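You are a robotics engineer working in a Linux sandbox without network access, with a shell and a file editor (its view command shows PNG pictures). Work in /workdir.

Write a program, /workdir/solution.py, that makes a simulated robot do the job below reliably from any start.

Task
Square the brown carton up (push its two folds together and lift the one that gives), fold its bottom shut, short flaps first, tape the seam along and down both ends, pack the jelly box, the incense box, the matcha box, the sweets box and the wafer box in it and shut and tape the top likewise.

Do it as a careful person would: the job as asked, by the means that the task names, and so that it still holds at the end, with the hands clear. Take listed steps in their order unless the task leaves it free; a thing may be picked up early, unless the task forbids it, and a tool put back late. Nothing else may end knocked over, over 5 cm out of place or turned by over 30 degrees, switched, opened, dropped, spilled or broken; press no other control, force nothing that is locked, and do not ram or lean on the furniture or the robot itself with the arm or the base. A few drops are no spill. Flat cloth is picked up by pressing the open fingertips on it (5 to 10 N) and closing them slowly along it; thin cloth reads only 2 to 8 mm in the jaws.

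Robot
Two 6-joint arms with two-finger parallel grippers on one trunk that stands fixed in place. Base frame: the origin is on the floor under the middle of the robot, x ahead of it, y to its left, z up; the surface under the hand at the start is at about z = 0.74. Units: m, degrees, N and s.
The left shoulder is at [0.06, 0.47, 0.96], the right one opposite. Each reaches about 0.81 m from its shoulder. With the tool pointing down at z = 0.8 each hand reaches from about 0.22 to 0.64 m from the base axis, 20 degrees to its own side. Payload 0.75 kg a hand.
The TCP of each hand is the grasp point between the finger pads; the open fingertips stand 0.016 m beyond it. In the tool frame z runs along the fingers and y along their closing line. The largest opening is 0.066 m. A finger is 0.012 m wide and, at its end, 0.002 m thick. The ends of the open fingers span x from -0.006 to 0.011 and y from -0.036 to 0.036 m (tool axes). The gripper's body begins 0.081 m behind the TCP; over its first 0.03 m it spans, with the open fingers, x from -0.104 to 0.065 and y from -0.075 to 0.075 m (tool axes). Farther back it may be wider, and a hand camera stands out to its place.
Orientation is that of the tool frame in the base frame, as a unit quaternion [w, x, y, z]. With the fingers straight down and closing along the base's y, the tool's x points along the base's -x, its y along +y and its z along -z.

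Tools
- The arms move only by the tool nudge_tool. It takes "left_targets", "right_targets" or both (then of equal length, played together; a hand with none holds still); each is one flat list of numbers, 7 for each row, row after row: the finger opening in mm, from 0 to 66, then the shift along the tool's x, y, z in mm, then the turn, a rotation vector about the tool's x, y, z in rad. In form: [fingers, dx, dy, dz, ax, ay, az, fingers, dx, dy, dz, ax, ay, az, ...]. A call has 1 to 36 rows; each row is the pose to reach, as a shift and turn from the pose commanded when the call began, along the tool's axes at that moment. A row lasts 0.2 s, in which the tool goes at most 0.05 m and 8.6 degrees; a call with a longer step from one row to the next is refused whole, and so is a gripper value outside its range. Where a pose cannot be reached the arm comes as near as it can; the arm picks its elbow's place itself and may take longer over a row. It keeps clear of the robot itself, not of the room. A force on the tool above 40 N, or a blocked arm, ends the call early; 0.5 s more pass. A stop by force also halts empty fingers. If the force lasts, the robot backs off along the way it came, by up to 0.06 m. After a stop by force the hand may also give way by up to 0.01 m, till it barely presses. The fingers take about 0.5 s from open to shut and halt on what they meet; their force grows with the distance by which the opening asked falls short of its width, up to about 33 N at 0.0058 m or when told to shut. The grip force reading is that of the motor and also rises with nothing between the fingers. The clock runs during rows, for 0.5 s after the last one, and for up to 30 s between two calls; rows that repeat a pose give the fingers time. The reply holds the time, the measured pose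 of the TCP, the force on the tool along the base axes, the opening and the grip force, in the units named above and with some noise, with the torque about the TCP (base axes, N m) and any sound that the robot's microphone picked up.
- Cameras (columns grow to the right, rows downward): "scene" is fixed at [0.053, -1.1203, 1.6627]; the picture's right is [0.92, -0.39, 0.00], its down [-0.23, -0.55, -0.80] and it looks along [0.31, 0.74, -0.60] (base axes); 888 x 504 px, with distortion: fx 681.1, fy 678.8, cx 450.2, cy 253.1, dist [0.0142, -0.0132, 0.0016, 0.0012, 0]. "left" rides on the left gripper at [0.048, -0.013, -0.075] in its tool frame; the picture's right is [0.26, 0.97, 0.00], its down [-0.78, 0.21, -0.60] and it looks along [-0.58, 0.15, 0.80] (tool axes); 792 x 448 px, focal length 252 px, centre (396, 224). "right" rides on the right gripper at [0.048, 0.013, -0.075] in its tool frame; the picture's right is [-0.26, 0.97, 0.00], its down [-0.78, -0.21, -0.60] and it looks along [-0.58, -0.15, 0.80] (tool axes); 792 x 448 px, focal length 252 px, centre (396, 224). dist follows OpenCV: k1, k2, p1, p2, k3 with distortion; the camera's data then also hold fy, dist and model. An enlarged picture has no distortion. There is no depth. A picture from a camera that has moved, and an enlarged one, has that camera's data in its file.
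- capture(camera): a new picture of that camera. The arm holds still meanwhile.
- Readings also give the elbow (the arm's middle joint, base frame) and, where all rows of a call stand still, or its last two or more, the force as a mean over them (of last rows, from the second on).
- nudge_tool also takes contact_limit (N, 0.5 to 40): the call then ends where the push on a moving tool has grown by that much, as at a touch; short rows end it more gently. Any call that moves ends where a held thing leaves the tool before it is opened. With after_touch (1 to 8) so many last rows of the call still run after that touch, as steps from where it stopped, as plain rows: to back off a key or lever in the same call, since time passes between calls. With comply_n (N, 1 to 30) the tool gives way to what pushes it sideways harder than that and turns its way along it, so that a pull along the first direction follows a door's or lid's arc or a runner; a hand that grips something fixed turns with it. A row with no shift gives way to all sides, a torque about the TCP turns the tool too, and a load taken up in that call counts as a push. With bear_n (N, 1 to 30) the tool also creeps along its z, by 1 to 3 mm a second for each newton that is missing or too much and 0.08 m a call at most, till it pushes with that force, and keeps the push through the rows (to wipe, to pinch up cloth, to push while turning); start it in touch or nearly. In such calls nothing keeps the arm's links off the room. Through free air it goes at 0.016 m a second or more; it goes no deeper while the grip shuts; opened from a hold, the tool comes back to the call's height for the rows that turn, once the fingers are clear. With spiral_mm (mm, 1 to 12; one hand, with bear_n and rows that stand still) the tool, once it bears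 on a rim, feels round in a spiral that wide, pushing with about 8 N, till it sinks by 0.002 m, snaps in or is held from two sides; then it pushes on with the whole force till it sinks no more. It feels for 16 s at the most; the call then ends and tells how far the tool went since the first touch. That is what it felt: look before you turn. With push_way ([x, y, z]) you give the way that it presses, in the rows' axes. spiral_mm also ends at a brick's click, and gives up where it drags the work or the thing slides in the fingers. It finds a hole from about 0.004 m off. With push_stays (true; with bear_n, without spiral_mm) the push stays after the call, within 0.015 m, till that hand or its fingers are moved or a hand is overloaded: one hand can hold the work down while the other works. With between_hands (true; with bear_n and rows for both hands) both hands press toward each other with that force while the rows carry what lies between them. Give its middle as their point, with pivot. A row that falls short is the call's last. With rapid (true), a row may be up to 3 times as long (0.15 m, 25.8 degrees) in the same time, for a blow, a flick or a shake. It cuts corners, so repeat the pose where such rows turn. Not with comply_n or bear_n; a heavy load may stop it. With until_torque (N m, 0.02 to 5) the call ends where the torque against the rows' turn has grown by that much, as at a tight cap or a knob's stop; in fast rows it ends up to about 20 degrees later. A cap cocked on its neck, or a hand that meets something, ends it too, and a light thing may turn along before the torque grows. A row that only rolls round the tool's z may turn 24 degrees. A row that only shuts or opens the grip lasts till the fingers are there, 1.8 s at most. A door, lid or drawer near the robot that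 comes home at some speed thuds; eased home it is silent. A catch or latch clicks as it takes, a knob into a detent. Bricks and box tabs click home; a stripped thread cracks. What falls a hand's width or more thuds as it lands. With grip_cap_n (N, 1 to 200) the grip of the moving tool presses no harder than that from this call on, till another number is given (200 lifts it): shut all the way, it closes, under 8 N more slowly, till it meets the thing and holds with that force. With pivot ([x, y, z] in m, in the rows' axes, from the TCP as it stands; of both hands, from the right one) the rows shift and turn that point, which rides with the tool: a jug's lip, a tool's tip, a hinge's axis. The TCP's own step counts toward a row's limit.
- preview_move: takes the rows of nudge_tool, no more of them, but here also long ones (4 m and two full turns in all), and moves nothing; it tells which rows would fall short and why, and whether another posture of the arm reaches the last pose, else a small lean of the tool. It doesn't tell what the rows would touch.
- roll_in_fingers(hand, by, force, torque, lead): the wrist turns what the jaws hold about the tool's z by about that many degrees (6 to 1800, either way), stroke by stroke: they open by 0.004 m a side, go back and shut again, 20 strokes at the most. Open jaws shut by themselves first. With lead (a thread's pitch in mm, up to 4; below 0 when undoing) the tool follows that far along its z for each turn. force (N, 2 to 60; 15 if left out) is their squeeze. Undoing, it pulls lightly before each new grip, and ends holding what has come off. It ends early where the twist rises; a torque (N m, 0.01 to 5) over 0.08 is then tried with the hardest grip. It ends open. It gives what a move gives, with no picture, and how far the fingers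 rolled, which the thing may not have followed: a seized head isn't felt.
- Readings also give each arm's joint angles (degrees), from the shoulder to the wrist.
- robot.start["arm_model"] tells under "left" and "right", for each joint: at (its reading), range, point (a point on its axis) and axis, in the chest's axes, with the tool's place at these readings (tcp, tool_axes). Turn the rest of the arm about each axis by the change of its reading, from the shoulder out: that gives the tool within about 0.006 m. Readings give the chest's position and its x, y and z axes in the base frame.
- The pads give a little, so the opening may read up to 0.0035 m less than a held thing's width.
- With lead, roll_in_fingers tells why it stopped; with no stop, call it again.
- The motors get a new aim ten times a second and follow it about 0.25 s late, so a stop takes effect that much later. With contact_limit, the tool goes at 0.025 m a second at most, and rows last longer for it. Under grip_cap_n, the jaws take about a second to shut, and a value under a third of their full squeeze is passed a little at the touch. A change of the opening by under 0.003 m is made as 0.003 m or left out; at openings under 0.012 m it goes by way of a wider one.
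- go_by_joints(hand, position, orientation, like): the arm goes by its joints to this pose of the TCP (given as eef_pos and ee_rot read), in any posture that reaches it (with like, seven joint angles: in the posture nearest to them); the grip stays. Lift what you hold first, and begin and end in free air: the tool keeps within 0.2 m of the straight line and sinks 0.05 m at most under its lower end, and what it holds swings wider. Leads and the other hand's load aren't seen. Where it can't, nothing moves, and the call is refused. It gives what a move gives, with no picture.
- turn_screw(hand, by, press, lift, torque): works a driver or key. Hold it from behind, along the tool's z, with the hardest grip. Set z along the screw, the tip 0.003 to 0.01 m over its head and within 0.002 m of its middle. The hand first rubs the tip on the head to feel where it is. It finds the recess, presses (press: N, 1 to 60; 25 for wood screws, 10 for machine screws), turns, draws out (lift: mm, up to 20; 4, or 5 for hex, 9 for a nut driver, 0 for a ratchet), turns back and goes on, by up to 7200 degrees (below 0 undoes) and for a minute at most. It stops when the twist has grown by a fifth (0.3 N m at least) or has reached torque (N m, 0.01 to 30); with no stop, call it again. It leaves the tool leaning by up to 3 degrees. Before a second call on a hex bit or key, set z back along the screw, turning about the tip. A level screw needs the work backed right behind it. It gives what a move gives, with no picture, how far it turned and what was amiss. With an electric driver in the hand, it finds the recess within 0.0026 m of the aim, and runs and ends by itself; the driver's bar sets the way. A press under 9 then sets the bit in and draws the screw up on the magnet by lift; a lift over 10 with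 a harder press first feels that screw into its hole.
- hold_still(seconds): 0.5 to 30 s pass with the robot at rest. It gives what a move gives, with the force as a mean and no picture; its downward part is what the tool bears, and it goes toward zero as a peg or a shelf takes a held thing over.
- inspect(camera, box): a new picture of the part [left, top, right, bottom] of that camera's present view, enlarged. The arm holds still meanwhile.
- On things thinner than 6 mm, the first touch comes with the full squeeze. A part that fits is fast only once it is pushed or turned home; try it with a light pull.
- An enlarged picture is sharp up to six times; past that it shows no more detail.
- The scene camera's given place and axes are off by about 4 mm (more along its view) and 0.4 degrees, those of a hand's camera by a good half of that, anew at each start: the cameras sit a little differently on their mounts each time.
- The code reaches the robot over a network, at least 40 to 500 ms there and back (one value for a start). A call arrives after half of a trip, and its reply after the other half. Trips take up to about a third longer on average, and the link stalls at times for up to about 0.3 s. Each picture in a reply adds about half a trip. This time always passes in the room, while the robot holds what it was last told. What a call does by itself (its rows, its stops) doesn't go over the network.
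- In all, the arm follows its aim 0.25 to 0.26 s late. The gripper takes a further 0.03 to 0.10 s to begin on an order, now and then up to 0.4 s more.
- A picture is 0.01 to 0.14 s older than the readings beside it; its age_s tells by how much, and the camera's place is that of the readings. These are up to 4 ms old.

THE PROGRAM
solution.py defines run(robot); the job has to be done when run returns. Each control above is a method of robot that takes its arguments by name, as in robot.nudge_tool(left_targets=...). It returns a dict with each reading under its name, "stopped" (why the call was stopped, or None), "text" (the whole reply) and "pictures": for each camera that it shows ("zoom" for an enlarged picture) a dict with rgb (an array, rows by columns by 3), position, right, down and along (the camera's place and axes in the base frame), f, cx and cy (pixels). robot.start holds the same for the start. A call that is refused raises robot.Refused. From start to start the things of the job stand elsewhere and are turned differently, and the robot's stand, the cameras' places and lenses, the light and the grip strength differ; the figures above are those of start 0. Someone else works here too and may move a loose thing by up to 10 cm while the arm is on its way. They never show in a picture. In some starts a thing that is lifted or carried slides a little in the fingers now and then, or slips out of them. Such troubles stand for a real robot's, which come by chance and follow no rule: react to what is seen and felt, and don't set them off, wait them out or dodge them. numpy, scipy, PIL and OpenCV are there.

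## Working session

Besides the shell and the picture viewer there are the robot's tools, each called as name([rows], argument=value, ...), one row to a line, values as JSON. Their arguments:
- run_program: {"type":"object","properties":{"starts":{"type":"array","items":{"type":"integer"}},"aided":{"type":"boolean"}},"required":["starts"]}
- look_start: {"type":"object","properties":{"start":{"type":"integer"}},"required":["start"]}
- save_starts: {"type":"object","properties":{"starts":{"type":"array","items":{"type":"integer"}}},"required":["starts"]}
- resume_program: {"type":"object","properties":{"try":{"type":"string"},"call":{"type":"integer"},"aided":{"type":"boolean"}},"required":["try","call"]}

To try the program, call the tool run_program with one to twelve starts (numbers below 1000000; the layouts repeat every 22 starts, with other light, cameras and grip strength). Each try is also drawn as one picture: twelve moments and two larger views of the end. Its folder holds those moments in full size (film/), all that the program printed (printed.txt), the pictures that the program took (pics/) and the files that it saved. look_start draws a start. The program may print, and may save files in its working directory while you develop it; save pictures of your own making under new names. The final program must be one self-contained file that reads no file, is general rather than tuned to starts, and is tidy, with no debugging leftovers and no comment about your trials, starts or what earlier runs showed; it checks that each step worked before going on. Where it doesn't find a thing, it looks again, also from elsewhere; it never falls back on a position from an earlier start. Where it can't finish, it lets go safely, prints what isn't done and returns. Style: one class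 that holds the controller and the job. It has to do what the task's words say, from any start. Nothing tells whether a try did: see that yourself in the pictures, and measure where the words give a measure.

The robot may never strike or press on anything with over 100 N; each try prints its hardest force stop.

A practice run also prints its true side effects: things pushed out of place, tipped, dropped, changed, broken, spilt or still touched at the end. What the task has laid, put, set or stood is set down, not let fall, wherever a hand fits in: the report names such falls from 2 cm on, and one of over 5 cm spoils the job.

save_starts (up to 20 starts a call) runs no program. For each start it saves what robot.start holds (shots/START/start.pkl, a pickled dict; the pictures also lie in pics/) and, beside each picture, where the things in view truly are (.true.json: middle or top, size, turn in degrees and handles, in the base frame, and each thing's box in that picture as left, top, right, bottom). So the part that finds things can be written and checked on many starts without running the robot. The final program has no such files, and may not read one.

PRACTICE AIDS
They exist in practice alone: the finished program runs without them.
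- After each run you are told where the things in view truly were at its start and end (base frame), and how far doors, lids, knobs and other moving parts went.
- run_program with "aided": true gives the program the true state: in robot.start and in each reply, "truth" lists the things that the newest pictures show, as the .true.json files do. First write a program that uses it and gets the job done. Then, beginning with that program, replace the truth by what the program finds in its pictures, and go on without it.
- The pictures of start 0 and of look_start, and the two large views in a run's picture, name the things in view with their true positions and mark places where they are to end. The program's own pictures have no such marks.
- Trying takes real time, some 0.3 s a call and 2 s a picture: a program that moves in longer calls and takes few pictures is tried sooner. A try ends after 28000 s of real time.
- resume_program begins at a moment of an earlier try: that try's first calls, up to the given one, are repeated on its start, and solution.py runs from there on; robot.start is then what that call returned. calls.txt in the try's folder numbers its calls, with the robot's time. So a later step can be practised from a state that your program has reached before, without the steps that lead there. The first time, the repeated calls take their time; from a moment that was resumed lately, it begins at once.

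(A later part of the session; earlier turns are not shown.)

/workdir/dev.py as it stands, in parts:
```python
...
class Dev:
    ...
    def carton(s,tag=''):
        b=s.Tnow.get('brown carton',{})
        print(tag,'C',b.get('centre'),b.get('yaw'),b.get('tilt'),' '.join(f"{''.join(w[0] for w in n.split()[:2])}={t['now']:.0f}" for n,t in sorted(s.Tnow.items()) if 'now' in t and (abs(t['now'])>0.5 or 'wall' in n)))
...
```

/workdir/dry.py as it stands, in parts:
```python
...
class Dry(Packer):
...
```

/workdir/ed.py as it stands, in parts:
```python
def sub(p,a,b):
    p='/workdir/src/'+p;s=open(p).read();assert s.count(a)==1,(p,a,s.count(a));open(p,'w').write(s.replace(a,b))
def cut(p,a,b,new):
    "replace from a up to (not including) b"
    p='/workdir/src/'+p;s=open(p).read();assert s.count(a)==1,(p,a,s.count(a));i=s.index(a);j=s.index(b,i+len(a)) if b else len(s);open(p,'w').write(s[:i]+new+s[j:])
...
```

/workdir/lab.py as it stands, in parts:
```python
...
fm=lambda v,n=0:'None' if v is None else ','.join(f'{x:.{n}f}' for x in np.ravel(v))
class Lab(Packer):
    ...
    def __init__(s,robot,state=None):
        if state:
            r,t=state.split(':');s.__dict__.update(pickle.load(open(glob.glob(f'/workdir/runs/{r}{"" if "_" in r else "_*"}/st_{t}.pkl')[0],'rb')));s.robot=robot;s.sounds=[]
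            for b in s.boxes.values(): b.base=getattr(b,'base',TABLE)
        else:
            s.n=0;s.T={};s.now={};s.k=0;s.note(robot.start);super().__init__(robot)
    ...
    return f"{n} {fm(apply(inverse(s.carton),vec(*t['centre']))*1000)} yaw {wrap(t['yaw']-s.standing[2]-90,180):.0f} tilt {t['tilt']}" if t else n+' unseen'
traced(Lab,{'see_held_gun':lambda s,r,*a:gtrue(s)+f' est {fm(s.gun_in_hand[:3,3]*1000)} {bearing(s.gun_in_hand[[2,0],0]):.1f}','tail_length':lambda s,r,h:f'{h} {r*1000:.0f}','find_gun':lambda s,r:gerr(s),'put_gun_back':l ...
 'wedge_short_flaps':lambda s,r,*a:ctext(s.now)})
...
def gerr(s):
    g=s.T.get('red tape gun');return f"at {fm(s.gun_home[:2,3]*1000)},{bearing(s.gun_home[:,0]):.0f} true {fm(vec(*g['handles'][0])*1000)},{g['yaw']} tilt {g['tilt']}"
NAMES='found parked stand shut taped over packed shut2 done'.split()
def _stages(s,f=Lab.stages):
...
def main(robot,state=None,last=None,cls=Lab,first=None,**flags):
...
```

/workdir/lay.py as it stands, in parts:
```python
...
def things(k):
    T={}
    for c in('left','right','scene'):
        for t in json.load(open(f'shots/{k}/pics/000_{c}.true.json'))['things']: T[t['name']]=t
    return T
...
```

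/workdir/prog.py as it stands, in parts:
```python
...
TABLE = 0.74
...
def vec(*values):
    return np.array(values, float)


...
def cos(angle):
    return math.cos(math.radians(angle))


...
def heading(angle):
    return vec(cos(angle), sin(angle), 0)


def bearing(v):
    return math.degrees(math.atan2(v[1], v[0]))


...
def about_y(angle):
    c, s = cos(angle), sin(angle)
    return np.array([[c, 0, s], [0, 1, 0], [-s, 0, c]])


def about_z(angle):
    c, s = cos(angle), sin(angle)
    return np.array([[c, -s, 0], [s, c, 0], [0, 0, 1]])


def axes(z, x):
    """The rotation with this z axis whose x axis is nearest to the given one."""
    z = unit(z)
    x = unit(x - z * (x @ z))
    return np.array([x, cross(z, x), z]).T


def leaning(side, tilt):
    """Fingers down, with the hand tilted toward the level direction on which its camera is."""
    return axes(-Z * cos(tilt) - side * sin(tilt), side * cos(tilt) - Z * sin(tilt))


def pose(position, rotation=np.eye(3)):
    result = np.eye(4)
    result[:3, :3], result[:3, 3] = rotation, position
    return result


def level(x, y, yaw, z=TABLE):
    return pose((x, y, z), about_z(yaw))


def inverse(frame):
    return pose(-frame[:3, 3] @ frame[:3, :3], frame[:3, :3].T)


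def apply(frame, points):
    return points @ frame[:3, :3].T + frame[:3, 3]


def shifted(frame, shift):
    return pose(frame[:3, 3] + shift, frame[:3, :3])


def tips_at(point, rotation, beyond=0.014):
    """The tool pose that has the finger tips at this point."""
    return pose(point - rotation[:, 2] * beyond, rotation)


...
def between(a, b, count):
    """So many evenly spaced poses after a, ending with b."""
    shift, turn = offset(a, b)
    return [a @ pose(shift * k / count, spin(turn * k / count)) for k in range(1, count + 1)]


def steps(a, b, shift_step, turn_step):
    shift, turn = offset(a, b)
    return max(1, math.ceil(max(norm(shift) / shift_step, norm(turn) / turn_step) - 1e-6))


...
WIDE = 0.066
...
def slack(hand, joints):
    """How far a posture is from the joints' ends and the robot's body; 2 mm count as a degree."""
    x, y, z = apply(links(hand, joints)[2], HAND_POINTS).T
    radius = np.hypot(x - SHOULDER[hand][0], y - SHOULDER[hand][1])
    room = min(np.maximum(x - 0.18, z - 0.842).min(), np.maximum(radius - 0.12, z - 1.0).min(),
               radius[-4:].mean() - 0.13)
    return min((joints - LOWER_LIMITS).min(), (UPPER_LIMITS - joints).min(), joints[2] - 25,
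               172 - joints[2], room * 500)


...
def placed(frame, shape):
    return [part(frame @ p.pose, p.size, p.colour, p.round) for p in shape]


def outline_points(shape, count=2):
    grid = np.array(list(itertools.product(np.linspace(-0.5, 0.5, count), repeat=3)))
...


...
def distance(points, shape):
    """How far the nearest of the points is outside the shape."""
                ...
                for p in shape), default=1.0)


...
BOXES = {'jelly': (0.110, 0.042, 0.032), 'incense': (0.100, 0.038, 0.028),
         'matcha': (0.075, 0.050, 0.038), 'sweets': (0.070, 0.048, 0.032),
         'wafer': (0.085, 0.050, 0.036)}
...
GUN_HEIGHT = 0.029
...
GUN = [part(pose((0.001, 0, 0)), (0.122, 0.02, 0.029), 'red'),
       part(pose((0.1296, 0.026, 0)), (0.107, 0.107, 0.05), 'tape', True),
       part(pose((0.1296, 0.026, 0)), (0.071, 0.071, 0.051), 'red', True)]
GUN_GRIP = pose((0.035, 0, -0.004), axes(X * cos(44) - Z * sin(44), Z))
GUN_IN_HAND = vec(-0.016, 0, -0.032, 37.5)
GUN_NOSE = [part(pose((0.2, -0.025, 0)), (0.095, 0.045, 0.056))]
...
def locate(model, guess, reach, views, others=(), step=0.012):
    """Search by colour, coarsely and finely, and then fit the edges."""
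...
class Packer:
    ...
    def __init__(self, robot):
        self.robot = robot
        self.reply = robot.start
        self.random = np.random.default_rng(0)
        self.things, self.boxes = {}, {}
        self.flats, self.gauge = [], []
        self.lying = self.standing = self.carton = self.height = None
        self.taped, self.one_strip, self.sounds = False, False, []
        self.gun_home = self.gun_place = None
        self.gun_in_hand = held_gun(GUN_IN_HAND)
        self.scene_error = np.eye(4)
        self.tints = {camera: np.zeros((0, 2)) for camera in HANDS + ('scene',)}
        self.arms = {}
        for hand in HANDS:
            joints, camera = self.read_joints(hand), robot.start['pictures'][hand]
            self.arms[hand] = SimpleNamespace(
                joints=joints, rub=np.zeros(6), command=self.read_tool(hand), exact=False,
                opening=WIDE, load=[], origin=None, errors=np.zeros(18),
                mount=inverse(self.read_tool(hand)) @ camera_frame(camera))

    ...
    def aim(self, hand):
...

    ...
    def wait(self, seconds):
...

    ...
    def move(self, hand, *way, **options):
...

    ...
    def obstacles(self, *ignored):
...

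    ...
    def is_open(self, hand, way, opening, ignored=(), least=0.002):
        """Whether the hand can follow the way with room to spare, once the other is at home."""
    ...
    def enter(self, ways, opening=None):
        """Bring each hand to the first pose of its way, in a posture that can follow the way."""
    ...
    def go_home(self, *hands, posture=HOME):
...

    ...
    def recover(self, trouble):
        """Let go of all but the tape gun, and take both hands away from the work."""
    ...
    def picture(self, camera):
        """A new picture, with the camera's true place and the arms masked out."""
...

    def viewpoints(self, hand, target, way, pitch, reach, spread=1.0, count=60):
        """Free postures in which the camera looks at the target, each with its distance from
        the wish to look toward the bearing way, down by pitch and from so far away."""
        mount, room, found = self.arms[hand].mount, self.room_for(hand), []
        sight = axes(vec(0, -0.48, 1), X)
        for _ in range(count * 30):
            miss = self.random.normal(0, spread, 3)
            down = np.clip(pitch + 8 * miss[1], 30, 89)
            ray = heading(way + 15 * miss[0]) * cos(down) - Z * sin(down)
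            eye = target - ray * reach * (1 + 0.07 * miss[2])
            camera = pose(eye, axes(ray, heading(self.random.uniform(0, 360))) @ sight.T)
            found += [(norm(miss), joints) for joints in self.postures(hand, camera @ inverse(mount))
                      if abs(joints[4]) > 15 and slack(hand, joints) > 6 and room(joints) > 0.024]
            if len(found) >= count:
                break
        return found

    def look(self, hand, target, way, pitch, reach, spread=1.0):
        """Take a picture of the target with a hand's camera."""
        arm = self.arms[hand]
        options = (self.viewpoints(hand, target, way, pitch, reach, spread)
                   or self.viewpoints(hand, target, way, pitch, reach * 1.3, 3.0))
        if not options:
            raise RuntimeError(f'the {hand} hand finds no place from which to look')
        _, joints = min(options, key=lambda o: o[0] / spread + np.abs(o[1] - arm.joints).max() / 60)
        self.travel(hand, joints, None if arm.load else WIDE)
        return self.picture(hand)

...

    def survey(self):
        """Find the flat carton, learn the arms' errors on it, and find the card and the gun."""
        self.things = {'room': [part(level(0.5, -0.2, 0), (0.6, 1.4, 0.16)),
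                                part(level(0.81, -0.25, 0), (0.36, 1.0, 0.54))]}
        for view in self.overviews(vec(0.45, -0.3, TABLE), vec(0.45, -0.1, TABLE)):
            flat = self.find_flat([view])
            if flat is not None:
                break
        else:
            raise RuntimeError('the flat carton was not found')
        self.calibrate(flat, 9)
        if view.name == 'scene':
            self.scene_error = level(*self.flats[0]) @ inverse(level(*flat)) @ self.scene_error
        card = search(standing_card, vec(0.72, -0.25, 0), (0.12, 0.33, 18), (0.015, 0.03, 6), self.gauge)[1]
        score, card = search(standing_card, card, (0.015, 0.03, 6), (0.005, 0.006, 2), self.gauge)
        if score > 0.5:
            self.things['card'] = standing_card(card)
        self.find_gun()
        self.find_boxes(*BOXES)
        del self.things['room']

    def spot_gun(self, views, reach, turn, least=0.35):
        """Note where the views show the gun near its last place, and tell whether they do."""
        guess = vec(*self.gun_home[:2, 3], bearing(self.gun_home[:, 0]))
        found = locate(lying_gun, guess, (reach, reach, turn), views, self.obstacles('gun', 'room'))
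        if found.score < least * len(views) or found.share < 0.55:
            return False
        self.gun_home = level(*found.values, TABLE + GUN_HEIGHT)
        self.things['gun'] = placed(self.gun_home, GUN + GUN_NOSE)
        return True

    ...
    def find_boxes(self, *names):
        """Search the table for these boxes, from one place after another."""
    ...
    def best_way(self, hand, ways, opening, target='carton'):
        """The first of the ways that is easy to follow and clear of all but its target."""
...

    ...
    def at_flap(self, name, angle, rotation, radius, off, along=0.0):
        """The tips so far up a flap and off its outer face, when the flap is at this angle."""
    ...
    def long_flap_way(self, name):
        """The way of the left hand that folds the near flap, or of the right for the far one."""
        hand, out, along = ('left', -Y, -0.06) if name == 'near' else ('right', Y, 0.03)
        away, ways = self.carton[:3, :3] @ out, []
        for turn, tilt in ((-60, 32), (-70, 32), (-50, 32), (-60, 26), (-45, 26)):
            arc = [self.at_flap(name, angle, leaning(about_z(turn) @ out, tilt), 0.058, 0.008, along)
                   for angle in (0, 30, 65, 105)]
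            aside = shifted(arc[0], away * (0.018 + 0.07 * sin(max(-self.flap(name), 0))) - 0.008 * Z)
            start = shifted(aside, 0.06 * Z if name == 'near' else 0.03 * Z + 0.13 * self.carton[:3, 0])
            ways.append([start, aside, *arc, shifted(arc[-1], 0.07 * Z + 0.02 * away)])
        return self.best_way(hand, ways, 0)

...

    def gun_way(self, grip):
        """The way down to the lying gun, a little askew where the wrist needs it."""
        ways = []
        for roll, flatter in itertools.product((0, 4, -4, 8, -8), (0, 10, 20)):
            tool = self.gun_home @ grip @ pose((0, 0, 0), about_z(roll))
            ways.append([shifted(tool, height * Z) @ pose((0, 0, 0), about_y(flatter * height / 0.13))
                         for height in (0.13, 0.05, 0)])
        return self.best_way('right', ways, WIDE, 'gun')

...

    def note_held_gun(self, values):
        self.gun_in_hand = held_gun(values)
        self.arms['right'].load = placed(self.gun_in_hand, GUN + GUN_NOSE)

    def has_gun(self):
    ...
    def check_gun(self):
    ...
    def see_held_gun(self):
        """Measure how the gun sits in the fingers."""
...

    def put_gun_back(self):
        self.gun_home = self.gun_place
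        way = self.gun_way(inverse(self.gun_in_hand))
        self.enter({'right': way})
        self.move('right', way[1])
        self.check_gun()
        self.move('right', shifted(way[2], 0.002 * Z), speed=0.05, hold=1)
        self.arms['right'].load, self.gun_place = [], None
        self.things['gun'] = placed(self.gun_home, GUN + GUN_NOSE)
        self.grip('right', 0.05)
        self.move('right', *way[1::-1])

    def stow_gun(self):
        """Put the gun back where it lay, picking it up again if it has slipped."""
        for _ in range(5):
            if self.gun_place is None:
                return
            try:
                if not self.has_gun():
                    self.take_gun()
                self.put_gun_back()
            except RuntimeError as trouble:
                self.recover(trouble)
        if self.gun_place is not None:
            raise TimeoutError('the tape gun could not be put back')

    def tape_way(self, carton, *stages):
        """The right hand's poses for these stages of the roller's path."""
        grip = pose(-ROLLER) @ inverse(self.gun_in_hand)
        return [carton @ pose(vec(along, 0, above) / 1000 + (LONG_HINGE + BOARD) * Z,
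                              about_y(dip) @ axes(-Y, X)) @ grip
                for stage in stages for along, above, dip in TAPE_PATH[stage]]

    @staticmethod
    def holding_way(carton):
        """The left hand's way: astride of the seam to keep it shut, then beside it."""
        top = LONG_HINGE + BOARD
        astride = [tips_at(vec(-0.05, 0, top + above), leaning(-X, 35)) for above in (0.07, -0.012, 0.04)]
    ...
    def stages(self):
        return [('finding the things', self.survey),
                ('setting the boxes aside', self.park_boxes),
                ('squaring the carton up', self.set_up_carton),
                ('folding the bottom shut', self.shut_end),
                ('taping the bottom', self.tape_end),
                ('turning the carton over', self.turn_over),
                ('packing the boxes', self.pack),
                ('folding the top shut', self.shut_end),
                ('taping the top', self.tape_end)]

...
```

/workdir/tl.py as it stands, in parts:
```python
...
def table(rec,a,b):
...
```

```bash
cd /workdir && python3 - <<'EOF'
from ed import *
F,T='g_fold.py','h_tape.py'
sub(F,'''        hand, out, along = ('left', -Y, -0.06) if name == 'near' else ('right', Y, 0.03)
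        away, ways = self.carton[:3, :3] @ out, []
        for turn, tilt in ((-60, 32), (-70, 32), (-50, 32), (-60, 26), (-45, 26)):
            arc = [self.at_flap(name, angle, leaning(about_z(turn) @ out, tilt), 0.058, 0.008, along)
                   for angle in (0, 30, 65, 105)]
''','''        if name == 'near':
            hand, out, along, roll, leans = 'left', -Y, -0.078, -25, ((-45, 36), (-70, 36), (-45, 30))
        else:
            hand, out, along, roll, leans = 'right', Y, 0.03, 0, ((-60, 32), (-70, 32), (-50, 32), (-45, 26))
        away, ways = self.carton[:3, :3] @ out, []
        for turn, tilt in leans:
            rotation = leaning(about_z(turn) @ out, tilt) @ about_z(roll)
            arc = [self.at_flap(name, angle, rotation, 0.058, 0.008, along) for angle in (0, 30, 65, 105)]
''')
sub(G,"room = min(np.maximum(x - 0.18, z - 0.842).min(), np.maximum(radius - 0.12, z - 1.0).min(),\n               radius[-4:].mean() - 0.13)",
"room = min(np.max([x - 0.18, z - 0.842, np.abs(y) - 0.66], axis=0).min(),\n               np.maximum(radius - 0.12, z - 1.0).min(), radius[-4:].mean() - 0.13)")
cut(T,"    def gun_way(self","    def note_held_gun(self",'''    def gun_way(self, place, grip=GUN_GRIP):
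        """The way down to the gun at a place, a little askew where the wrist needs it."""
        ways = []
        for roll, flatter in itertools.product((0, 4, -4, 8, -8), (0, 10, 20)):
            tool = place @ grip @ pose((0, 0, 0), about_z(roll))
            ways.append([shifted(tool, height * Z) @ pose((0, 0, 0), about_y(flatter * height / 0.13))
                         for height in (0.13, 0.05, 0)])
        return self.best_way('right', ways, WIDE, 'gun')

    def handy_place(self, place):
        """The place nearest to this one at which the hand can come down behind the lying gun."""
        others, yaw = self.obstacles('gun'), bearing(place[:, 0])
        options = [level(*place[:2, 3] + (dx, dy), turned, place[2, 3])
                   for dx in (0, 0.02, 0.04, 0.06, 0.09, -0.04) for dy in (0, -0.04, -0.1)
                   for turned in (yaw, yaw + 10, 5)]
        for option in sorted(options, key=lambda option: steps(place, option, 0.002, 1)):
            if (self.is_open('right', self.gun_way(option), WIDE, ['gun']) and (
                    steps(place, option, 0.002, 1) == 1
                    or distance(outline_points(placed(option, GUN + GUN_NOSE), 3), others) > 0.01)):
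                return option
        return place

    def note_gun(self, place):
        self.gun = place
        self.things['gun'] = placed(place, GUN + GUN_NOSE)

    def slide_gun(self, goal):
        """Pinch the gun's handle from above, and slide it over the table."""
        ways = []
        for facing, tilt in itertools.product((X, -X), (0, 15, -15)):
            grip = tips_at(vec(0.035, 0, -0.012), leaning(facing, tilt))
            tools = [place @ grip for place in (self.gun, *between(self.gun, goal, 4))]
            ways.append([shifted(tools[0], 0.08 * Z), *tools, shifted(tools[-1], 0.08 * Z)])
        way = self.best_way('right', ways, 0.05, 'gun')
        self.enter({'right': way}, 0.05)
        self.move('right', way[1], speed=0.08)
        self.grip('right', 0, grip_cap_n=200)
        self.move('right', *way[2:-1], speed=0.05, turn=20, hold=1)
        self.note_gun(goal)
        self.grip('right', 0.05)
        self.move('right', way[-1])

    def take_gun(self):
        """Grip the gun's handle so that its rear comes to bear on the palm, and lift it."""
        self.go_home('left')
        if 'gun' not in self.things:
            self.find_gun()
        if steps(self.gun, self.handy_place(self.gun), 0.002, 1) > 1:
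            self.find_gun()
            self.borrow_gun()
            self.slide_gun(self.handy_place(self.gun))
        way, planned = self.gun_way(self.gun), self.gun
        self.enter({'right': way}, WIDE)
        for station in way[1:]:
            if not self.spot_gun([self.picture('right')], self.gun, 0.024, 10):
                del self.things['gun']
            if 'gun' not in self.things or steps(planned, self.gun, 0.012, 4) > 1:
                raise RuntimeError('the tape gun is not where it was')
            self.move('right', self.gun @ inverse(planned) @ station, speed=0.08, hold=1)
        self.borrow_gun()
        self.grip('right', 0, grip_cap_n=200)
        self.wait(1)
        del self.things['gun']
        self.note_held_gun(GUN_IN_HAND)
        self.arms['right'].origin = self.aim('right')
        self.check_gun()
        self.move('right', *way[1::-1], speed=0.06)
        self.see_held_gun()

    def borrow_gun(self):
        """Note where the gun belongs, which is a new place only if someone else has moved it."""
        if not self.gun_out and (self.gun_home is None or steps(self.gun_home, self.gun, 0.035, 20) > 1):
            self.gun_home = self.gun
        self.gun_out = True

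''')
cut(T,"    def put_gun_back(self","    def tape_way(self",'''    def put_gun_back(self):
        place = self.handy_place(self.gun_home)
        way = self.gun_way(place, inverse(self.gun_in_hand))
        self.enter({'right': way})
        self.move('right', way[1])
        self.check_gun()
        self.move('right', shifted(way[2], 0.002 * Z), speed=0.05, hold=1)
        self.arms['right'].load = []
        self.note_gun(place)
        self.grip('right', 0.05)
        self.move('right', *way[1::-1])
        if not self.spot_gun([self.picture('right')], place, 0.024, 10):
            self.find_gun()

    def stow_gun(self):
        """Put the gun back where it lay, picking it up again if it has slipped."""
        for _ in range(6):
            if not self.gun_out:
                return
            try:
                if self.has_gun():
                    self.put_gun_back()
                else:
                    self.find_gun()
                    if steps(self.gun, self.gun_home, 0.13, 180) > 1:
                        self.take_gun()
                        continue
                    if steps(self.gun, self.gun_home, 0.025, 15) > 1:
                        self.slide_gun(self.gun_home)
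                        continue
                self.gun_out = steps(self.gun, self.gun_home, 0.025, 15) > 1
            except RuntimeError as trouble:
                self.recover(trouble)
        if self.gun_out:
            raise TimeoutError('the tape gun could not be put back')

''')
cut(K,"    def spot_gun(self","",'''    def spot_gun(self, views, place, reach, turn, least=0.35):
        """Note where the views show the gun near a place, and tell whether they do."""
        guess = vec(*place[:2, 3], bearing(place[:, 0]))
        found = locate(lying_gun, guess, (reach, reach, turn), views, self.obstacles('gun', 'room'))
        if found.score < least * len(views) or found.share < 0.55:
            return False
        self.note_gun(level(*found.values, TABLE + GUN_HEIGHT))
        return True

    def find_gun(self):
        """Find where the gun lies, from afar and then from close by."""
        self.go_home('left')
        self.things.pop('gun', None)
        last = -0.62 if self.gun is None else self.gun[1, 3]
        for y, turn in ((last, 60), (-0.74, 60), (-0.5, 180), (-0.68, 180), (-0.35, 180), (-0.2, 180)):
            views = [self.look('right', vec(0.46, y, TABLE), 0, 80, 0.42, 0.7, 0)]
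            if self.spot_gun(views, level(0.42, y, 0), 0.22, turn, 0.22):
                yaw = bearing(self.gun[:, 0])
                views = [self.look('right', apply(self.gun, 0.08 * X), yaw, 80, 0.27, 0.7, yaw)]
                if self.spot_gun(views, self.gun, 0.036, 15):
                    return
                del self.things['gun']
        raise RuntimeError('the tape gun was not found')
''')
sub(C,"self.gun_home = self.gun_place = None","self.gun, self.gun_home, self.gun_out = None, None, False")
cut(C,"    def viewpoints(self","        mount, room",'''    def viewpoints(self, hand, target, way, pitch, reach, spread=1.0, count=60, wide=None):
        """Free postures in which the camera looks at the target, each with its distance from
        the wish to look toward the bearing way, down by pitch and from so far away.
        The picture's width lies about along the bearing wide, if that is given."""
''')
sub(C,"            camera = pose(eye, axes(ray, heading(self.random.uniform(0, 360))) @ sight.T)",
"""            roll = self.random.uniform(0, 360)
            roll = roll if wide is None else wide + 180 * (roll > 180) + 12 * spread * cos(2 * roll)
            camera = pose(eye, axes(ray, heading(roll)) @ sight.T)""")
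sub(C,"def look(self, hand, target, way, pitch, reach, spread=1.0):","def look(self, hand, target, way, pitch, reach, spread=1.0, wide=None):")
sub(C,"options = (self.viewpoints(hand, target, way, pitch, reach, spread)\n","options = (self.viewpoints(hand, target, way, pitch, reach, spread, wide=wide)\n")
cut(K,"    def survey(self","        self.things = {'room'",'''    def survey(self):
        """Find the flat carton, learn the arms' errors on it, and find the card."""
''')
sub(K,'''        self.find_gun()
        self.find_boxes(*BOXES)
        del self.things['room']
''','''
    def find_things(self):
        self.find_gun()
        self.find_boxes(*BOXES)
        del self.things['room']
''')
sub('z_job.py',"('finding the things', self.survey),","('finding the carton', self.survey),\n                ('finding the boxes and the tape gun', self.find_things),")
sub('../lab.py',"NAMES='found","NAMES='cal found")
sub('../lab.py',"{fm(s.gun_home[:2,3]*1000)},{bearing(s.gun_home[:,0]):.0f}","{fm(s.gun[:2,3]*1000)},{bearing(s.gun[:,0]):.0f}")
sub('../lab.py',"'put_gun_back':lambda s,r:''","'put_gun_back':lambda s,r:gerr(s),'slide_gun':lambda s,r,g:gerr(s)")
sub('../lab.py',"            for b in s.boxes.values(): b.base=getattr(b,'base',TABLE)\n","            if 'gun' not in vars(s): s.gun,s.gun_out,s.gun_home=s.gun_home,s.gun_place is not None,s.gun_place\n")
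EOF
./build.sh; grep -n "gun_home\|gun_place" prog.py | head -30; cat > gn.py <<'EOF'
from dry import *
s=Dry(2);s.things={}
for x,y,yaw in((.27,-.735,-11),(.27,-.6,0),(.25,-.5,-20),(.55,-.56,-10),(.4,-.6,70),(.4,-.6,180),(.6,-.6,-40)):
    t0=time.time();p=level(x,y,yaw,TABLE+GUN_HEIGHT);s.note_gun(p);h=s.handy_place(p);o=''
    if steps(p,h,.002,1)>1:
        try: s.slide_gun(h);o='slid'
        except RuntimeError as e: o=e
    print(x,y,yaw,'->',fm(h[:2,3]*1000),round(bearing(h[:,0])),o,round(time.time()-t0,1),[len(s.viewpoints('right',apply(p,.08*X),yaw,80,.27,.7,wide=yaw))])
print([len(s.viewpoints('right',vec(.46,y,TABLE),0,80,.42,.7,wide=0)) for y in(-.74,-.62,-.5,-.35,-.2)])
EOF
python3 gn.py
```

```text
693:        self.gun, self.gun_home, self.gun_out = None, None, False
1970:        if not self.gun_out and (self.gun_home is None or steps(self.gun_home, self.gun, 0.035, 20) > 1):
1971:            self.gun_home = self.gun
1999:        place = self.handy_place(self.gun_home)
2022:                    if steps(self.gun, self.gun_home, 0.13, 180) > 1:
2025:                    if steps(self.gun, self.gun_home, 0.025, 15) > 1:
2026:                        self.slide_gun(self.gun_home)
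2028:                self.gun_out = steps(self.gun, self.gun_home, 0.025, 15) > 1
0.27 -0.735 -11 -> 270,-735 -11  0.0 [61]
0.27 -0.6 0 -> 330,-600 0 slid 0.9 [61]
0.25 -0.5 -20 -> 340,-500 -20 slid 1.1 [61]
0.55 -0.56 -10 -> 550,-560 0 slid 0.1 [60]
0.4 -0.6 70 -> 400,-600 70  0.0 [60]
0.4 -0.6 180 -> 400,-600 180  0.0 [60]
0.6 -0.6 -40 -> 600,-600 -40  0.0 [60]
[60, 60, 61, 60, 60]
```

```bash
cd /workdir && cat > solution.py <<'EOF'
import sys;sys.path.insert(0,'/workdir')
from lab import *
def run(robot): main(robot)
EOF
```

```text
(no output)
```

run_program(starts=[2,3,4,9,10,13], aided=true)

```text
start 2: the program ran to its end; ended at 1290 s after 383 calls; force stops 1, the hardest at 47 N; side effects: none; picture: runs/087_start2/film.png
truly, at the start (base frame, m): brown carton middle [0.406, -0.371, 0.742], turned -95.0 degrees; jelly box middle [0.28, -0.028, 0.756], turned -134.0 degrees; brown carton inside top [0.361, -0.367, 0.818], turned -95.0 degrees; incense box middle [0.587, -0.158, 0.754], turned -89.0 degrees; matcha box middle [0.398, -0.061, 0.759], turned 103.0 degrees; sweets box middle [0.378, 0.094, 0.756], turned 37.0 degrees; wafer box middle [0.319, -0.172, 0.758], turned -79.0 degrees; brown carton front bottom flap middle [0.317, -0.363, 0.742], turned to 0.0 degrees (shut 90.0, open 0.0); brown carton left bottom flap middle [0.324, -0.329, 0.748], turned to 0.0 degrees (shut 90.0, open 0.0); brown carton left wall middle [0.408, -0.336, 0.748], turned to 2.0 degrees (shut 90.0, open 0.0); brown carton back bottom flap middle [0.305, -0.513, 0.751], turned to 0.0 degrees (shut 90.0, open 0.0); brown carton back wall middle [0.394, -0.52, 0.751], turned to 178.0 degrees (shut 90.0, open 0.0); brown carton right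 bottom flap middle [0.306, -0.548, 0.744], turned to -0.0 degrees (shut 90.0, open 0.0); brown carton right wall middle [0.391, -0.555, 0.744], turned to 2.0 degrees (shut 90.0, open 0.0); brown carton front top flap middle [0.494, -0.378, 0.742], turned to 0.0 degrees (shut 90.0, open 0.0); brown carton left top flap middle [0.493, -0.342, 0.748], turned to 0.0 degrees (shut 90.0, open 0.0)
truly, at the end (base frame, m): brown carton middle [0.337, -0.007, 0.895], turned 122.0 degrees; jelly box middle [0.363, 0.214, 0.756], turned -90.0 degrees; brown carton inside top [0.299, -0.031, 0.819], turned 122.0 degrees; incense box middle [0.499, 0.215, 0.754], turned -90.0 degrees; matcha box middle [0.432, 0.21, 0.759], turned -90.0 degrees; sweets box middle [0.296, 0.213, 0.756], turned 90.0 degrees; wafer box middle [0.569, 0.214, 0.758], turned -90.0 degrees; red tape gun middle [0.352, -0.738, 0.769], turned -13.0 degrees; brown carton right top flap middle [0.349, 0.133, 0.819], turned to 1.1 degrees (shut 90.0, open 0.0)
truly, parts that move: brown carton front bottom flap turns from 90 (shut) to 0 (open) degrees: 0 at the start, 0 to 90.3 on the way, 90.2 at the end; brown carton left bottom flap turns from 90 (shut) to 0 (open) degrees: 0 at the start, 0 to 131.9 on the way, 89.9 at the end; brown carton left wall turns from 90 (shut) to 0 (open) degrees: 2 at the start, 2 to 135 on the way, 89 at the end; brown carton back bottom flap turns from 90 (shut) to 0 (open) degrees: 0 at the start, -0.7 to 90.4 on the way, 89.9 at the end; brown carton back wall turns from 90 (shut) to 0 (open) degrees: 178 at the start, 45 to 178 on the way, 91 at the end; brown carton right bottom flap turns from 90 (shut) to 0 (open) degrees: -0 at the start, -0 to 131.9 on the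 way, 89.9 at the end; brown carton right wall turns from 90 (shut) to 0 (open) degrees: 2 at the start, 2 to 135 on the way, 89 at the end; brown carton front top flap turns from 90 (shut) to 0 (open) degrees: 0 at the start, -1.2 to 4.9 on the way, 1.5 at the end
Not done: packing the boxes, folding the top shut, taping the top | troubles 5 cpu 160

start 3: the program ran to its end; ended at 1008 s after 339 calls; force stops 1, the hardest at 40 N; side effects: none; picture: runs/087_start3/film.png
truly, at the start (base frame, m): brown carton middle [0.408, -0.318, 0.742], turned -57.0 degrees; jelly box middle [0.265, -0.049, 0.756], turned 106.0 degrees; brown carton inside top [0.37, -0.342, 0.818], turned -57.0 degrees; incense box middle [0.406, -0.107, 0.754], turned 37.0 degrees; matcha box middle [0.377, 0.001, 0.759], turned -155.0 degrees; sweets box middle [0.626, -0.255, 0.756], turned 159.0 degrees; wafer box middle [0.543, -0.026, 0.758], turned -55.0 degrees; brown carton front bottom flap middle [0.333, -0.366, 0.742], turned to 0.0 degrees (shut 90.0, open 0.0); brown carton left bottom flap middle [0.317, -0.334, 0.748], turned to 0.0 degrees (shut 90.0, open 0.0); brown carton back bottom flap middle [0.413, -0.492, 0.751], turned to 0.0 degrees (shut 90.0, open 0.0); brown carton left wall middle [0.389, -0.288, 0.748], turned to 2.0 degrees (shut 90.0, open 0.0); brown carton back wall middle [0.488, -0.444, 0.751], turned to 178.0 degrees (shut 90.0, open 0.0); brown carton left top flap middle [0.46, -0.242, 0.748], turned to 0.0 degrees (shut 90.0, open 0.0); brown carton front top flap middle [0.483, -0.27, 0.742], turned to 0.0 degrees (shut 90.0, open 0.0); brown carton back top flap middle [0.563, -0.396, 0.751], turned to 0.0 degrees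 (shut 90.0, open 0.0); red tape gun middle [0.418, -0.714, 0.769], turned 6.0 degrees
truly, at the end (base frame, m): brown carton middle [0.407, -0.117, 0.742], turned -90.0 degrees; jelly box middle [0.363, 0.213, 0.756], turned -89.0 degrees; brown carton inside top [0.362, -0.118, 0.818], turned -90.0 degrees; incense box middle [0.5, 0.211, 0.754], turned 91.0 degrees; matcha box middle [0.431, 0.213, 0.759], turned -89.0 degrees; sweets box middle [0.296, 0.213, 0.756], turned -89.0 degrees; wafer box middle [0.57, 0.216, 0.758], turned -89.0 degrees; brown carton right bottom flap middle [0.323, -0.303, 0.745], turned to 0.4 degrees (shut 90.0, open 0.0); brown carton back bottom flap middle [0.319, -0.268, 0.751], turned to -0.2 degrees (shut 90.0, open 0.0); brown carton right wall middle [0.408, -0.303, 0.744], turned to 2.0 degrees (shut 90.0, open 0.0); brown carton back wall middle [0.408, -0.267, 0.751], turned to 178.0 degrees (shut 90.0, open 0.0); red tape gun middle [0.418, -0.714, 0.769], turned 6.0 degrees; brown carton back top flap middle [0.497, -0.267, 0.751], turned to -0.5 degrees (shut 90.0, open 0.0)
truly, parts that move: brown carton front bottom flap turns from 90 (shut) to 0 (open) degrees: 0 at the start, 0 to 0.6 on the way, 0.6 at the end; brown carton left bottom flap turns from 90 (shut) to 0 (open) degrees: 0 at the start, -0.8 to 0 on the way, -0.7 at the end; brown carton back bottom flap turns from 90 (shut) to 0 (open) degrees: 0 at the start, -0.2 to 0 on the way, -0.2 at the end; brown carton left wall turns from 90 (shut) to 0 (open) degrees: 2 at the start, 2 to 2 on the way, 2 at the end; brown carton back wall turns from 90 (shut) to 0 (open) degrees: 178 at the start, 177.9 to 178 on the way, 178 at the end; brown carton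 left top flap turns from 90 (shut) to 0 (open) degrees: 0 at the start, -0.8 to 0 on the way, -0.8 at the end; brown carton front top flap turns from 90 (shut) to 0 (open) degrees: 0 at the start, 0 to 0.7 on the way, 0.7 at the end; brown carton back top flap turns from 90 (shut) to 0 (open) degrees: 0 at the start, -0.5 to 0 on the way, -0.5 at the end
Not done: squaring the carton up, folding the bottom shut, taping the bottom, turning the carton over, packing the boxes, folding the top shut, taping | troubles 3 cpu 63

start 4: the program ran to its end; ended at 955 s after 285 calls; force stops 1, the hardest at 40 N; side effects: none; picture: runs/087_start4/film.png
truly, at the start (base frame, m): brown carton middle [0.395, -0.304, 0.742], turned -76.0 degrees; jelly box middle [0.384, -0.029, 0.756], turned -133.0 degrees; brown carton inside top [0.352, -0.315, 0.818], turned -76.0 degrees; incense box middle [0.355, 0.124, 0.754], turned 8.0 degrees; matcha box middle [0.636, -0.069, 0.759], turned -66.0 degrees; sweets box middle [0.496, -0.035, 0.756], turned -56.0 degrees; wafer box middle [0.605, 0.129, 0.758], turned 1.0 degrees; brown carton left wall middle [0.386, -0.27, 0.748], turned to 2.0 degrees (shut 90.0, open 0.0); brown carton front top flap middle [0.481, -0.282, 0.742], turned to 0.0 degrees (shut 90.0, open 0.0); brown carton left top flap middle [0.469, -0.249, 0.748], turned to 0.0 degrees (shut 90.0, open 0.0); brown carton back wall middle [0.432, -0.449, 0.751], turned to 178.0 degrees (shut 90.0, open 0.0); brown carton back top flap middle [0.518, -0.427, 0.751], turned to 0.0 degrees (shut 90.0, open 0.0); brown carton front bottom flap middle [0.309, -0.326, 0.742], turned to 0.0 degrees (shut 90.0, open 0.0); brown carton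 left bottom flap middle [0.304, -0.291, 0.748], turned to 0.0 degrees (shut 90.0, open 0.0); brown carton right wall middle [0.441, -0.483, 0.744], turned to 2.0 degrees (shut 90.0, open 0.0); brown carton back bottom flap middle [0.346, -0.471, 0.751], turned to 0.0 degrees (shut 90.0, open 0.0)
truly, at the end (base frame, m): brown carton middle [0.408, -0.121, 0.742], turned -90.0 degrees; jelly box middle [0.366, 0.212, 0.756], turned -90.0 degrees; brown carton inside top [0.364, -0.122, 0.818], turned -90.0 degrees; incense box middle [0.503, 0.209, 0.754], turned 90.0 degrees; matcha box middle [0.435, 0.208, 0.759], turned 90.0 degrees; sweets box middle [0.298, 0.208, 0.756], turned 90.0 degrees; wafer box middle [0.572, 0.214, 0.758], turned -90.0 degrees; brown carton right bottom flap middle [0.324, -0.307, 0.745], turned to 0.4 degrees (shut 90.0, open 0.0); brown carton back bottom flap middle [0.32, -0.272, 0.751], turned to -0.0 degrees (shut 90.0, open 0.0); brown carton right wall middle [0.409, -0.307, 0.744], turned to 2.0 degrees (shut 90.0, open 0.0); brown carton back wall middle [0.409, -0.271, 0.751], turned to 178.0 degrees (shut 90.0, open 0.0); red tape gun middle [0.512, -0.605, 0.769], turned 10.0 degrees; brown carton right top flap middle [0.494, -0.306, 0.745], turned to 0.5 degrees (shut 90.0, open 0.0); brown carton back top flap middle [0.498, -0.271, 0.751], turned to -0.7 degrees (shut 90.0, open 0.0)
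truly, parts that move: brown carton left wall turns from 90 (shut) to 0 (open) degrees: 2 at the start, 2 to 2 on the way, 2 at the end; brown carton front top flap turns from 90 (shut) to 0 (open) degrees: 0 at the start, 0 to 0.7 on the way, 0.7 at the end; brown carton left top flap turns from 90 (shut) to 0 (open) degrees: 0 at the start, -0.6 to 0 on the way, -0.6 at the end; brown carton back wall turns from 90 (shut) to 0 (open) degrees: 178 at the start, 178 to 178 on the way, 178 at the end; brown carton back top flap turns from 90 (shut) to 0 (open) degrees: 0 at the start, -0.7 to 0 on the way, -0.7 at the end; brown carton front bottom flap turns from 90 (shut) to 0 (open) degrees: 0 at the start, 0 to 0.6 on the way, 0.6 at the end; brown carton left bottom flap turns from 90 (shut) to 0 (open) degrees: 0 at the start, -0.9 to 0 on the way, -0.8 at the end; brown carton right wall turns from 90 (shut) to 0 (open) degrees: 2 at the start, 2 to 2 on the way, 2 at the end
Not done: squaring the carton up, folding the bottom shut, taping the bottom, turning the carton over, packing the boxes, folding the top shut, taping | troubles 3 cpu 51

start 9: the program ran to its end; ended at 921 s after 319 calls; force stops 0; side effects: none; picture: runs/087_start9/film.png
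truly, at the start (base frame, m): brown carton middle [0.46, -0.246, 0.742], turned -61.0 degrees; jelly box middle [0.475, 0.129, 0.756], turned -37.0 degrees; brown carton inside top [0.421, -0.268, 0.818], turned -61.0 degrees; incense box middle [0.437, -0.024, 0.754], turned 25.0 degrees; matcha box middle [0.622, -0.152, 0.759], turned 122.0 degrees; sweets box middle [0.339, 0.096, 0.756], turned 9.0 degrees; wafer box middle [0.628, 0.107, 0.758], turned -67.0 degrees; brown carton left bottom flap middle [0.369, -0.257, 0.748], turned to 0.0 degrees (shut 90.0, open 0.0); brown carton front bottom flap middle [0.383, -0.289, 0.742], turned to 0.0 degrees (shut 90.0, open 0.0); brown carton left wall middle [0.443, -0.216, 0.748], turned to 2.0 degrees (shut 90.0, open 0.0); brown carton left top flap middle [0.518, -0.175, 0.748], turned to 0.0 degrees (shut 90.0, open 0.0); brown carton front top flap middle [0.538, -0.203, 0.742], turned to 0.0 degrees (shut 90.0, open 0.0); brown carton back bottom flap middle [0.455, -0.42, 0.751], turned to 0.0 degrees (shut 90.0, open 0.0); brown carton back wall middle [0.533, -0.378, 0.751], turned to 178.0 degrees (shut 90.0, open 0.0); brown carton right bottom flap middle [0.476, -0.449, 0.744], turned to -0.0 degrees (shut 90.0, open 0.0); brown carton right wall middle [0.55, -0.408, 0.744], turned to 2.0 degrees (shut 90.0, open 0.0)
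truly, at the end (base frame, m): brown carton middle [0.369, -0.034, 0.866], turned 29.0 degrees; jelly box middle [0.359, 0.21, 0.756], turned 90.0 degrees; brown carton inside top [0.331, 0.033, 0.911], turned 29.0 degrees; incense box middle [0.498, 0.211, 0.754], turned 90.0 degrees; matcha box middle [0.429, 0.207, 0.759], turned -91.0 degrees; wafer box middle [0.565, 0.209, 0.758], turned -90.0 degrees; red tape gun middle [0.481, -0.605, 0.769], turned 4.0 degrees; brown carton back bottom flap middle [0.297, 0.102, 0.955], turned to 0.9 degrees (shut 90.0, open 0.0); brown carton back wall middle [0.297, 0.102, 0.866], turned to 91.7 degrees (shut 90.0, open 0.0); brown carton right bottom flap middle [0.398, 0.072, 0.923], turned to 75.0 degrees (shut 90.0, open 0.0)
truly, parts that move: brown carton left bottom flap turns from 90 (shut) to 0 (open) degrees: 0 at the start, 0 to 132.1 on the way, 77 at the end; brown carton front bottom flap turns from 90 (shut) to 0 (open) degrees: 0 at the start, 0 to 2.1 on the way, 1.1 at the end; brown carton left wall turns from 90 (shut) to 0 (open) degrees: 2 at the start, 2 to 135 on the way, 88.3 at the end; brown carton left top flap turns from 90 (shut) to 0 (open) degrees: 0 at the start, 0 to 0.7 on the way, 0.7 at the end; brown carton front top flap turns from 90 (shut) to 0 (open) degrees: 0 at the start, 0 to 1.2 on the way, 1.2 at the end; brown carton back bottom flap turns from 90 (shut) to 0 (open) degrees: 0 at the start, -1 to 1.6 on the way, 0.9 at the end; brown carton back wall turns from 90 (shut) to 0 (open) degrees: 178 at the start, 45 to 178 on the way, 91.7 at the end; brown carton right bottom flap turns from 90 (shut) to 0 (open) degrees: -0 at the start, -0 to 129.9 on the way, 75 at the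 end
Not done: folding the bottom shut, taping the bottom, turning the carton over, packing the boxes, folding the top shut, taping the top | troubles 8 cpu 100

start 10: the program ran to its end; ended at 1771 s after 661 calls; force stops 0; side effects: none; picture: runs/087_start10/film.png
truly, at the start (base frame, m): brown carton middle [0.498, -0.151, 0.742], turned -97.0 degrees; jelly box middle [0.378, 0.129, 0.756], turned 178.0 degrees; brown carton inside top [0.454, -0.146, 0.818], turned -97.0 degrees; incense box middle [0.54, 0.037, 0.754], turned -116.0 degrees; matcha box middle [0.683, 0.134, 0.759], turned -73.0 degrees; sweets box middle [0.648, 0.246, 0.756], turned 43.0 degrees; wafer box middle [0.554, 0.133, 0.758], turned 178.0 degrees; brown carton front bottom flap middle [0.41, -0.141, 0.742], turned to 0.0 degrees (shut 90.0, open 0.0); brown carton left bottom flap middle [0.418, -0.106, 0.748], turned to 0.0 degrees (shut 90.0, open 0.0); brown carton back bottom flap middle [0.392, -0.29, 0.751], turned to 0.0 degrees (shut 90.0, open 0.0); brown carton left wall middle [0.503, -0.117, 0.748], turned to 2.0 degrees (shut 90.0, open 0.0); brown carton back wall middle [0.481, -0.3, 0.751], turned to 178.0 degrees (shut 90.0, open 0.0); brown carton left top flap middle [0.587, -0.127, 0.748], turned to 0.0 degrees (shut 90.0, open 0.0); brown carton front top flap middle [0.587, -0.162, 0.742], turned to 0.0 degrees (shut 90.0, open 0.0); brown carton back top flap middle [0.569, -0.311, 0.751], turned to 0.0 degrees (shut 90.0, open 0.0)
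truly, at the end (base frame, m): brown carton middle [0.339, -0.198, 0.792], turned 141.0 degrees; brown carton front top flap middle [0.364, -0.169, 0.843], turned to 90.3 degrees (shut 90.0, open 0.0); brown carton left top flap middle [0.443, -0.184, 0.839], turned to 90.0 degrees (shut 90.0, open 0.0); brown carton left wall middle [0.473, -0.208, 0.792], turned to 88.2 degrees (shut 90.0, open 0.0); brown carton back top flap middle [0.409, -0.106, 0.843], turned to 90.3 degrees (shut 90.0, open 0.0); brown carton right top flap middle [0.33, -0.09, 0.839], turned to 90.0 degrees (shut 90.0, open 0.0); red tape gun middle [0.616, -0.506, 0.769], turned 2.0 degrees
truly, parts that move: brown carton front bottom flap turns from 90 (shut) to 0 (open) degrees: 0 at the start, -0.1 to 90.3 on the way, 90 at the end; brown carton left bottom flap turns from 90 (shut) to 0 (open) degrees: 0 at the start, 0 to 132.1 on the way, 89.7 at the end; brown carton back bottom flap turns from 90 (shut) to 0 (open) degrees: 0 at the start, -0.6 to 90.4 on the way, 90 at the end; brown carton left wall turns from 90 (shut) to 0 (open) degrees: 2 at the start, 2 to 135 on the way, 88.2 at the end; brown carton back wall turns from 90 (shut) to 0 (open) degrees: 178 at the start, 45 to 178 on the way, 91.8 at the end; brown carton left top flap turns from 90 (shut) to 0 (open) degrees: 0 at the start, 0 to 130.9 on the way, 90 at the end; brown carton front top flap turns from 90 (shut) to 0 (open) degrees: 0 at the start, -60.1 to 90.4 on the way, 90.3 at the end; brown carton back top flap turns from 90 (shut) to 0 (open) degrees: 0 at the start, -60 to 90.3 on the way, 90.3 at the end
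The carton is packed and taped. | troubles 0 cpu 140

start 13: the program ran to its end; ended at 1292 s after 429 calls; force stops 1, the hardest at 40 N; side effects: none; picture: runs/087_start13/film.png
truly, at the start (base frame, m): brown carton middle [0.449, -0.159, 0.742], turned -80.0 degrees; jelly box middle [0.337, 0.113, 0.756], turned 77.0 degrees; brown carton inside top [0.405, -0.167, 0.818], turned -80.0 degrees; incense box middle [0.508, 0.117, 0.754], turned 34.0 degrees; matcha box middle [0.62, -0.046, 0.759], turned -27.0 degrees; sweets box middle [0.473, 0.242, 0.756], turned 141.0 degrees; wafer box middle [0.676, 0.133, 0.758], turned -119.0 degrees; brown carton left bottom flap middle [0.359, -0.139, 0.748], turned to 0.0 degrees (shut 90.0, open 0.0); brown carton front bottom flap middle [0.361, -0.174, 0.742], turned to 0.0 degrees (shut 90.0, open 0.0); brown carton left wall middle [0.443, -0.125, 0.748], turned to 2.0 degrees (shut 90.0, open 0.0); brown carton left top flap middle [0.527, -0.11, 0.748], turned to 0.0 degrees (shut 90.0, open 0.0); brown carton back bottom flap middle [0.386, -0.322, 0.751], turned to 0.0 degrees (shut 90.0, open 0.0); brown carton front top flap middle [0.536, -0.144, 0.742], turned to 0.0 degrees (shut 90.0, open 0.0); brown carton back wall middle [0.474, -0.307, 0.751], turned to 178.0 degrees (shut 90.0, open 0.0); brown carton right bottom flap middle [0.396, -0.356, 0.744], turned to -0.0 degrees (shut 90.0, open 0.0); brown carton right wall middle [0.48, -0.342, 0.744], turned to 2.0 degrees (shut 90.0, open 0.0)
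truly, at the end (base frame, m): brown carton middle [0.416, 0.018, 0.866], turned 133.0 degrees; brown carton inside top [0.36, -0.034, 0.911], turned 133.0 degrees; incense box middle [0.492, 0.22, 0.754], turned 88.0 degrees; wafer box middle [0.561, 0.218, 0.758], turned -90.0 degrees; brown carton back bottom flap middle [0.296, -0.082, 0.955], turned to -4.0 degrees (shut 90.0, open 0.0); brown carton left bottom flap middle [0.41, -0.087, 0.928], turned to 66.5 degrees (shut 90.0, open 0.0); brown carton left wall middle [0.433, -0.114, 0.866], turned to 87.3 degrees (shut 90.0, open 0.0); brown carton back wall middle [0.298, -0.081, 0.866], turned to 92.7 degrees (shut 90.0, open 0.0)
truly, parts that move: brown carton left bottom flap turns from 90 (shut) to 0 (open) degrees: 0 at the start, 0 to 130.3 on the way, 66.5 at the end; brown carton front bottom flap turns from 90 (shut) to 0 (open) degrees: 0 at the start, -14.4 to 2.1 on the way, -1.5 at the end; brown carton left wall turns from 90 (shut) to 0 (open) degrees: 2 at the start, 2 to 135 on the way, 87.3 at the end; brown carton left top flap turns from 90 (shut) to 0 (open) degrees: 0 at the start, -4.7 to 2.7 on the way, 1.3 at the end; brown carton back bottom flap turns from 90 (shut) to 0 (open) degrees: 0 at the start, -10.4 to 4.6 on the way, -4 at the end; brown carton front top flap turns from 90 (shut) to 0 (open) degrees: 0 at the start, -12.1 to 1.7 on the way, -0.4 at the end; brown carton back wall turns from 90 (shut) to 0 (open) degrees: 178 at the start, 45 to 178 on the way, 92.7 at the end; brown carton right bottom flap turns from 90 (shut) to 0 (open) degrees: -0 at the start, -0 to 132 on the way, 77.7 at the end
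Not done: taping the bottom, turning the carton over, packing the boxes, folding the top shut, taping the top | troubles 11 cpu 164
```

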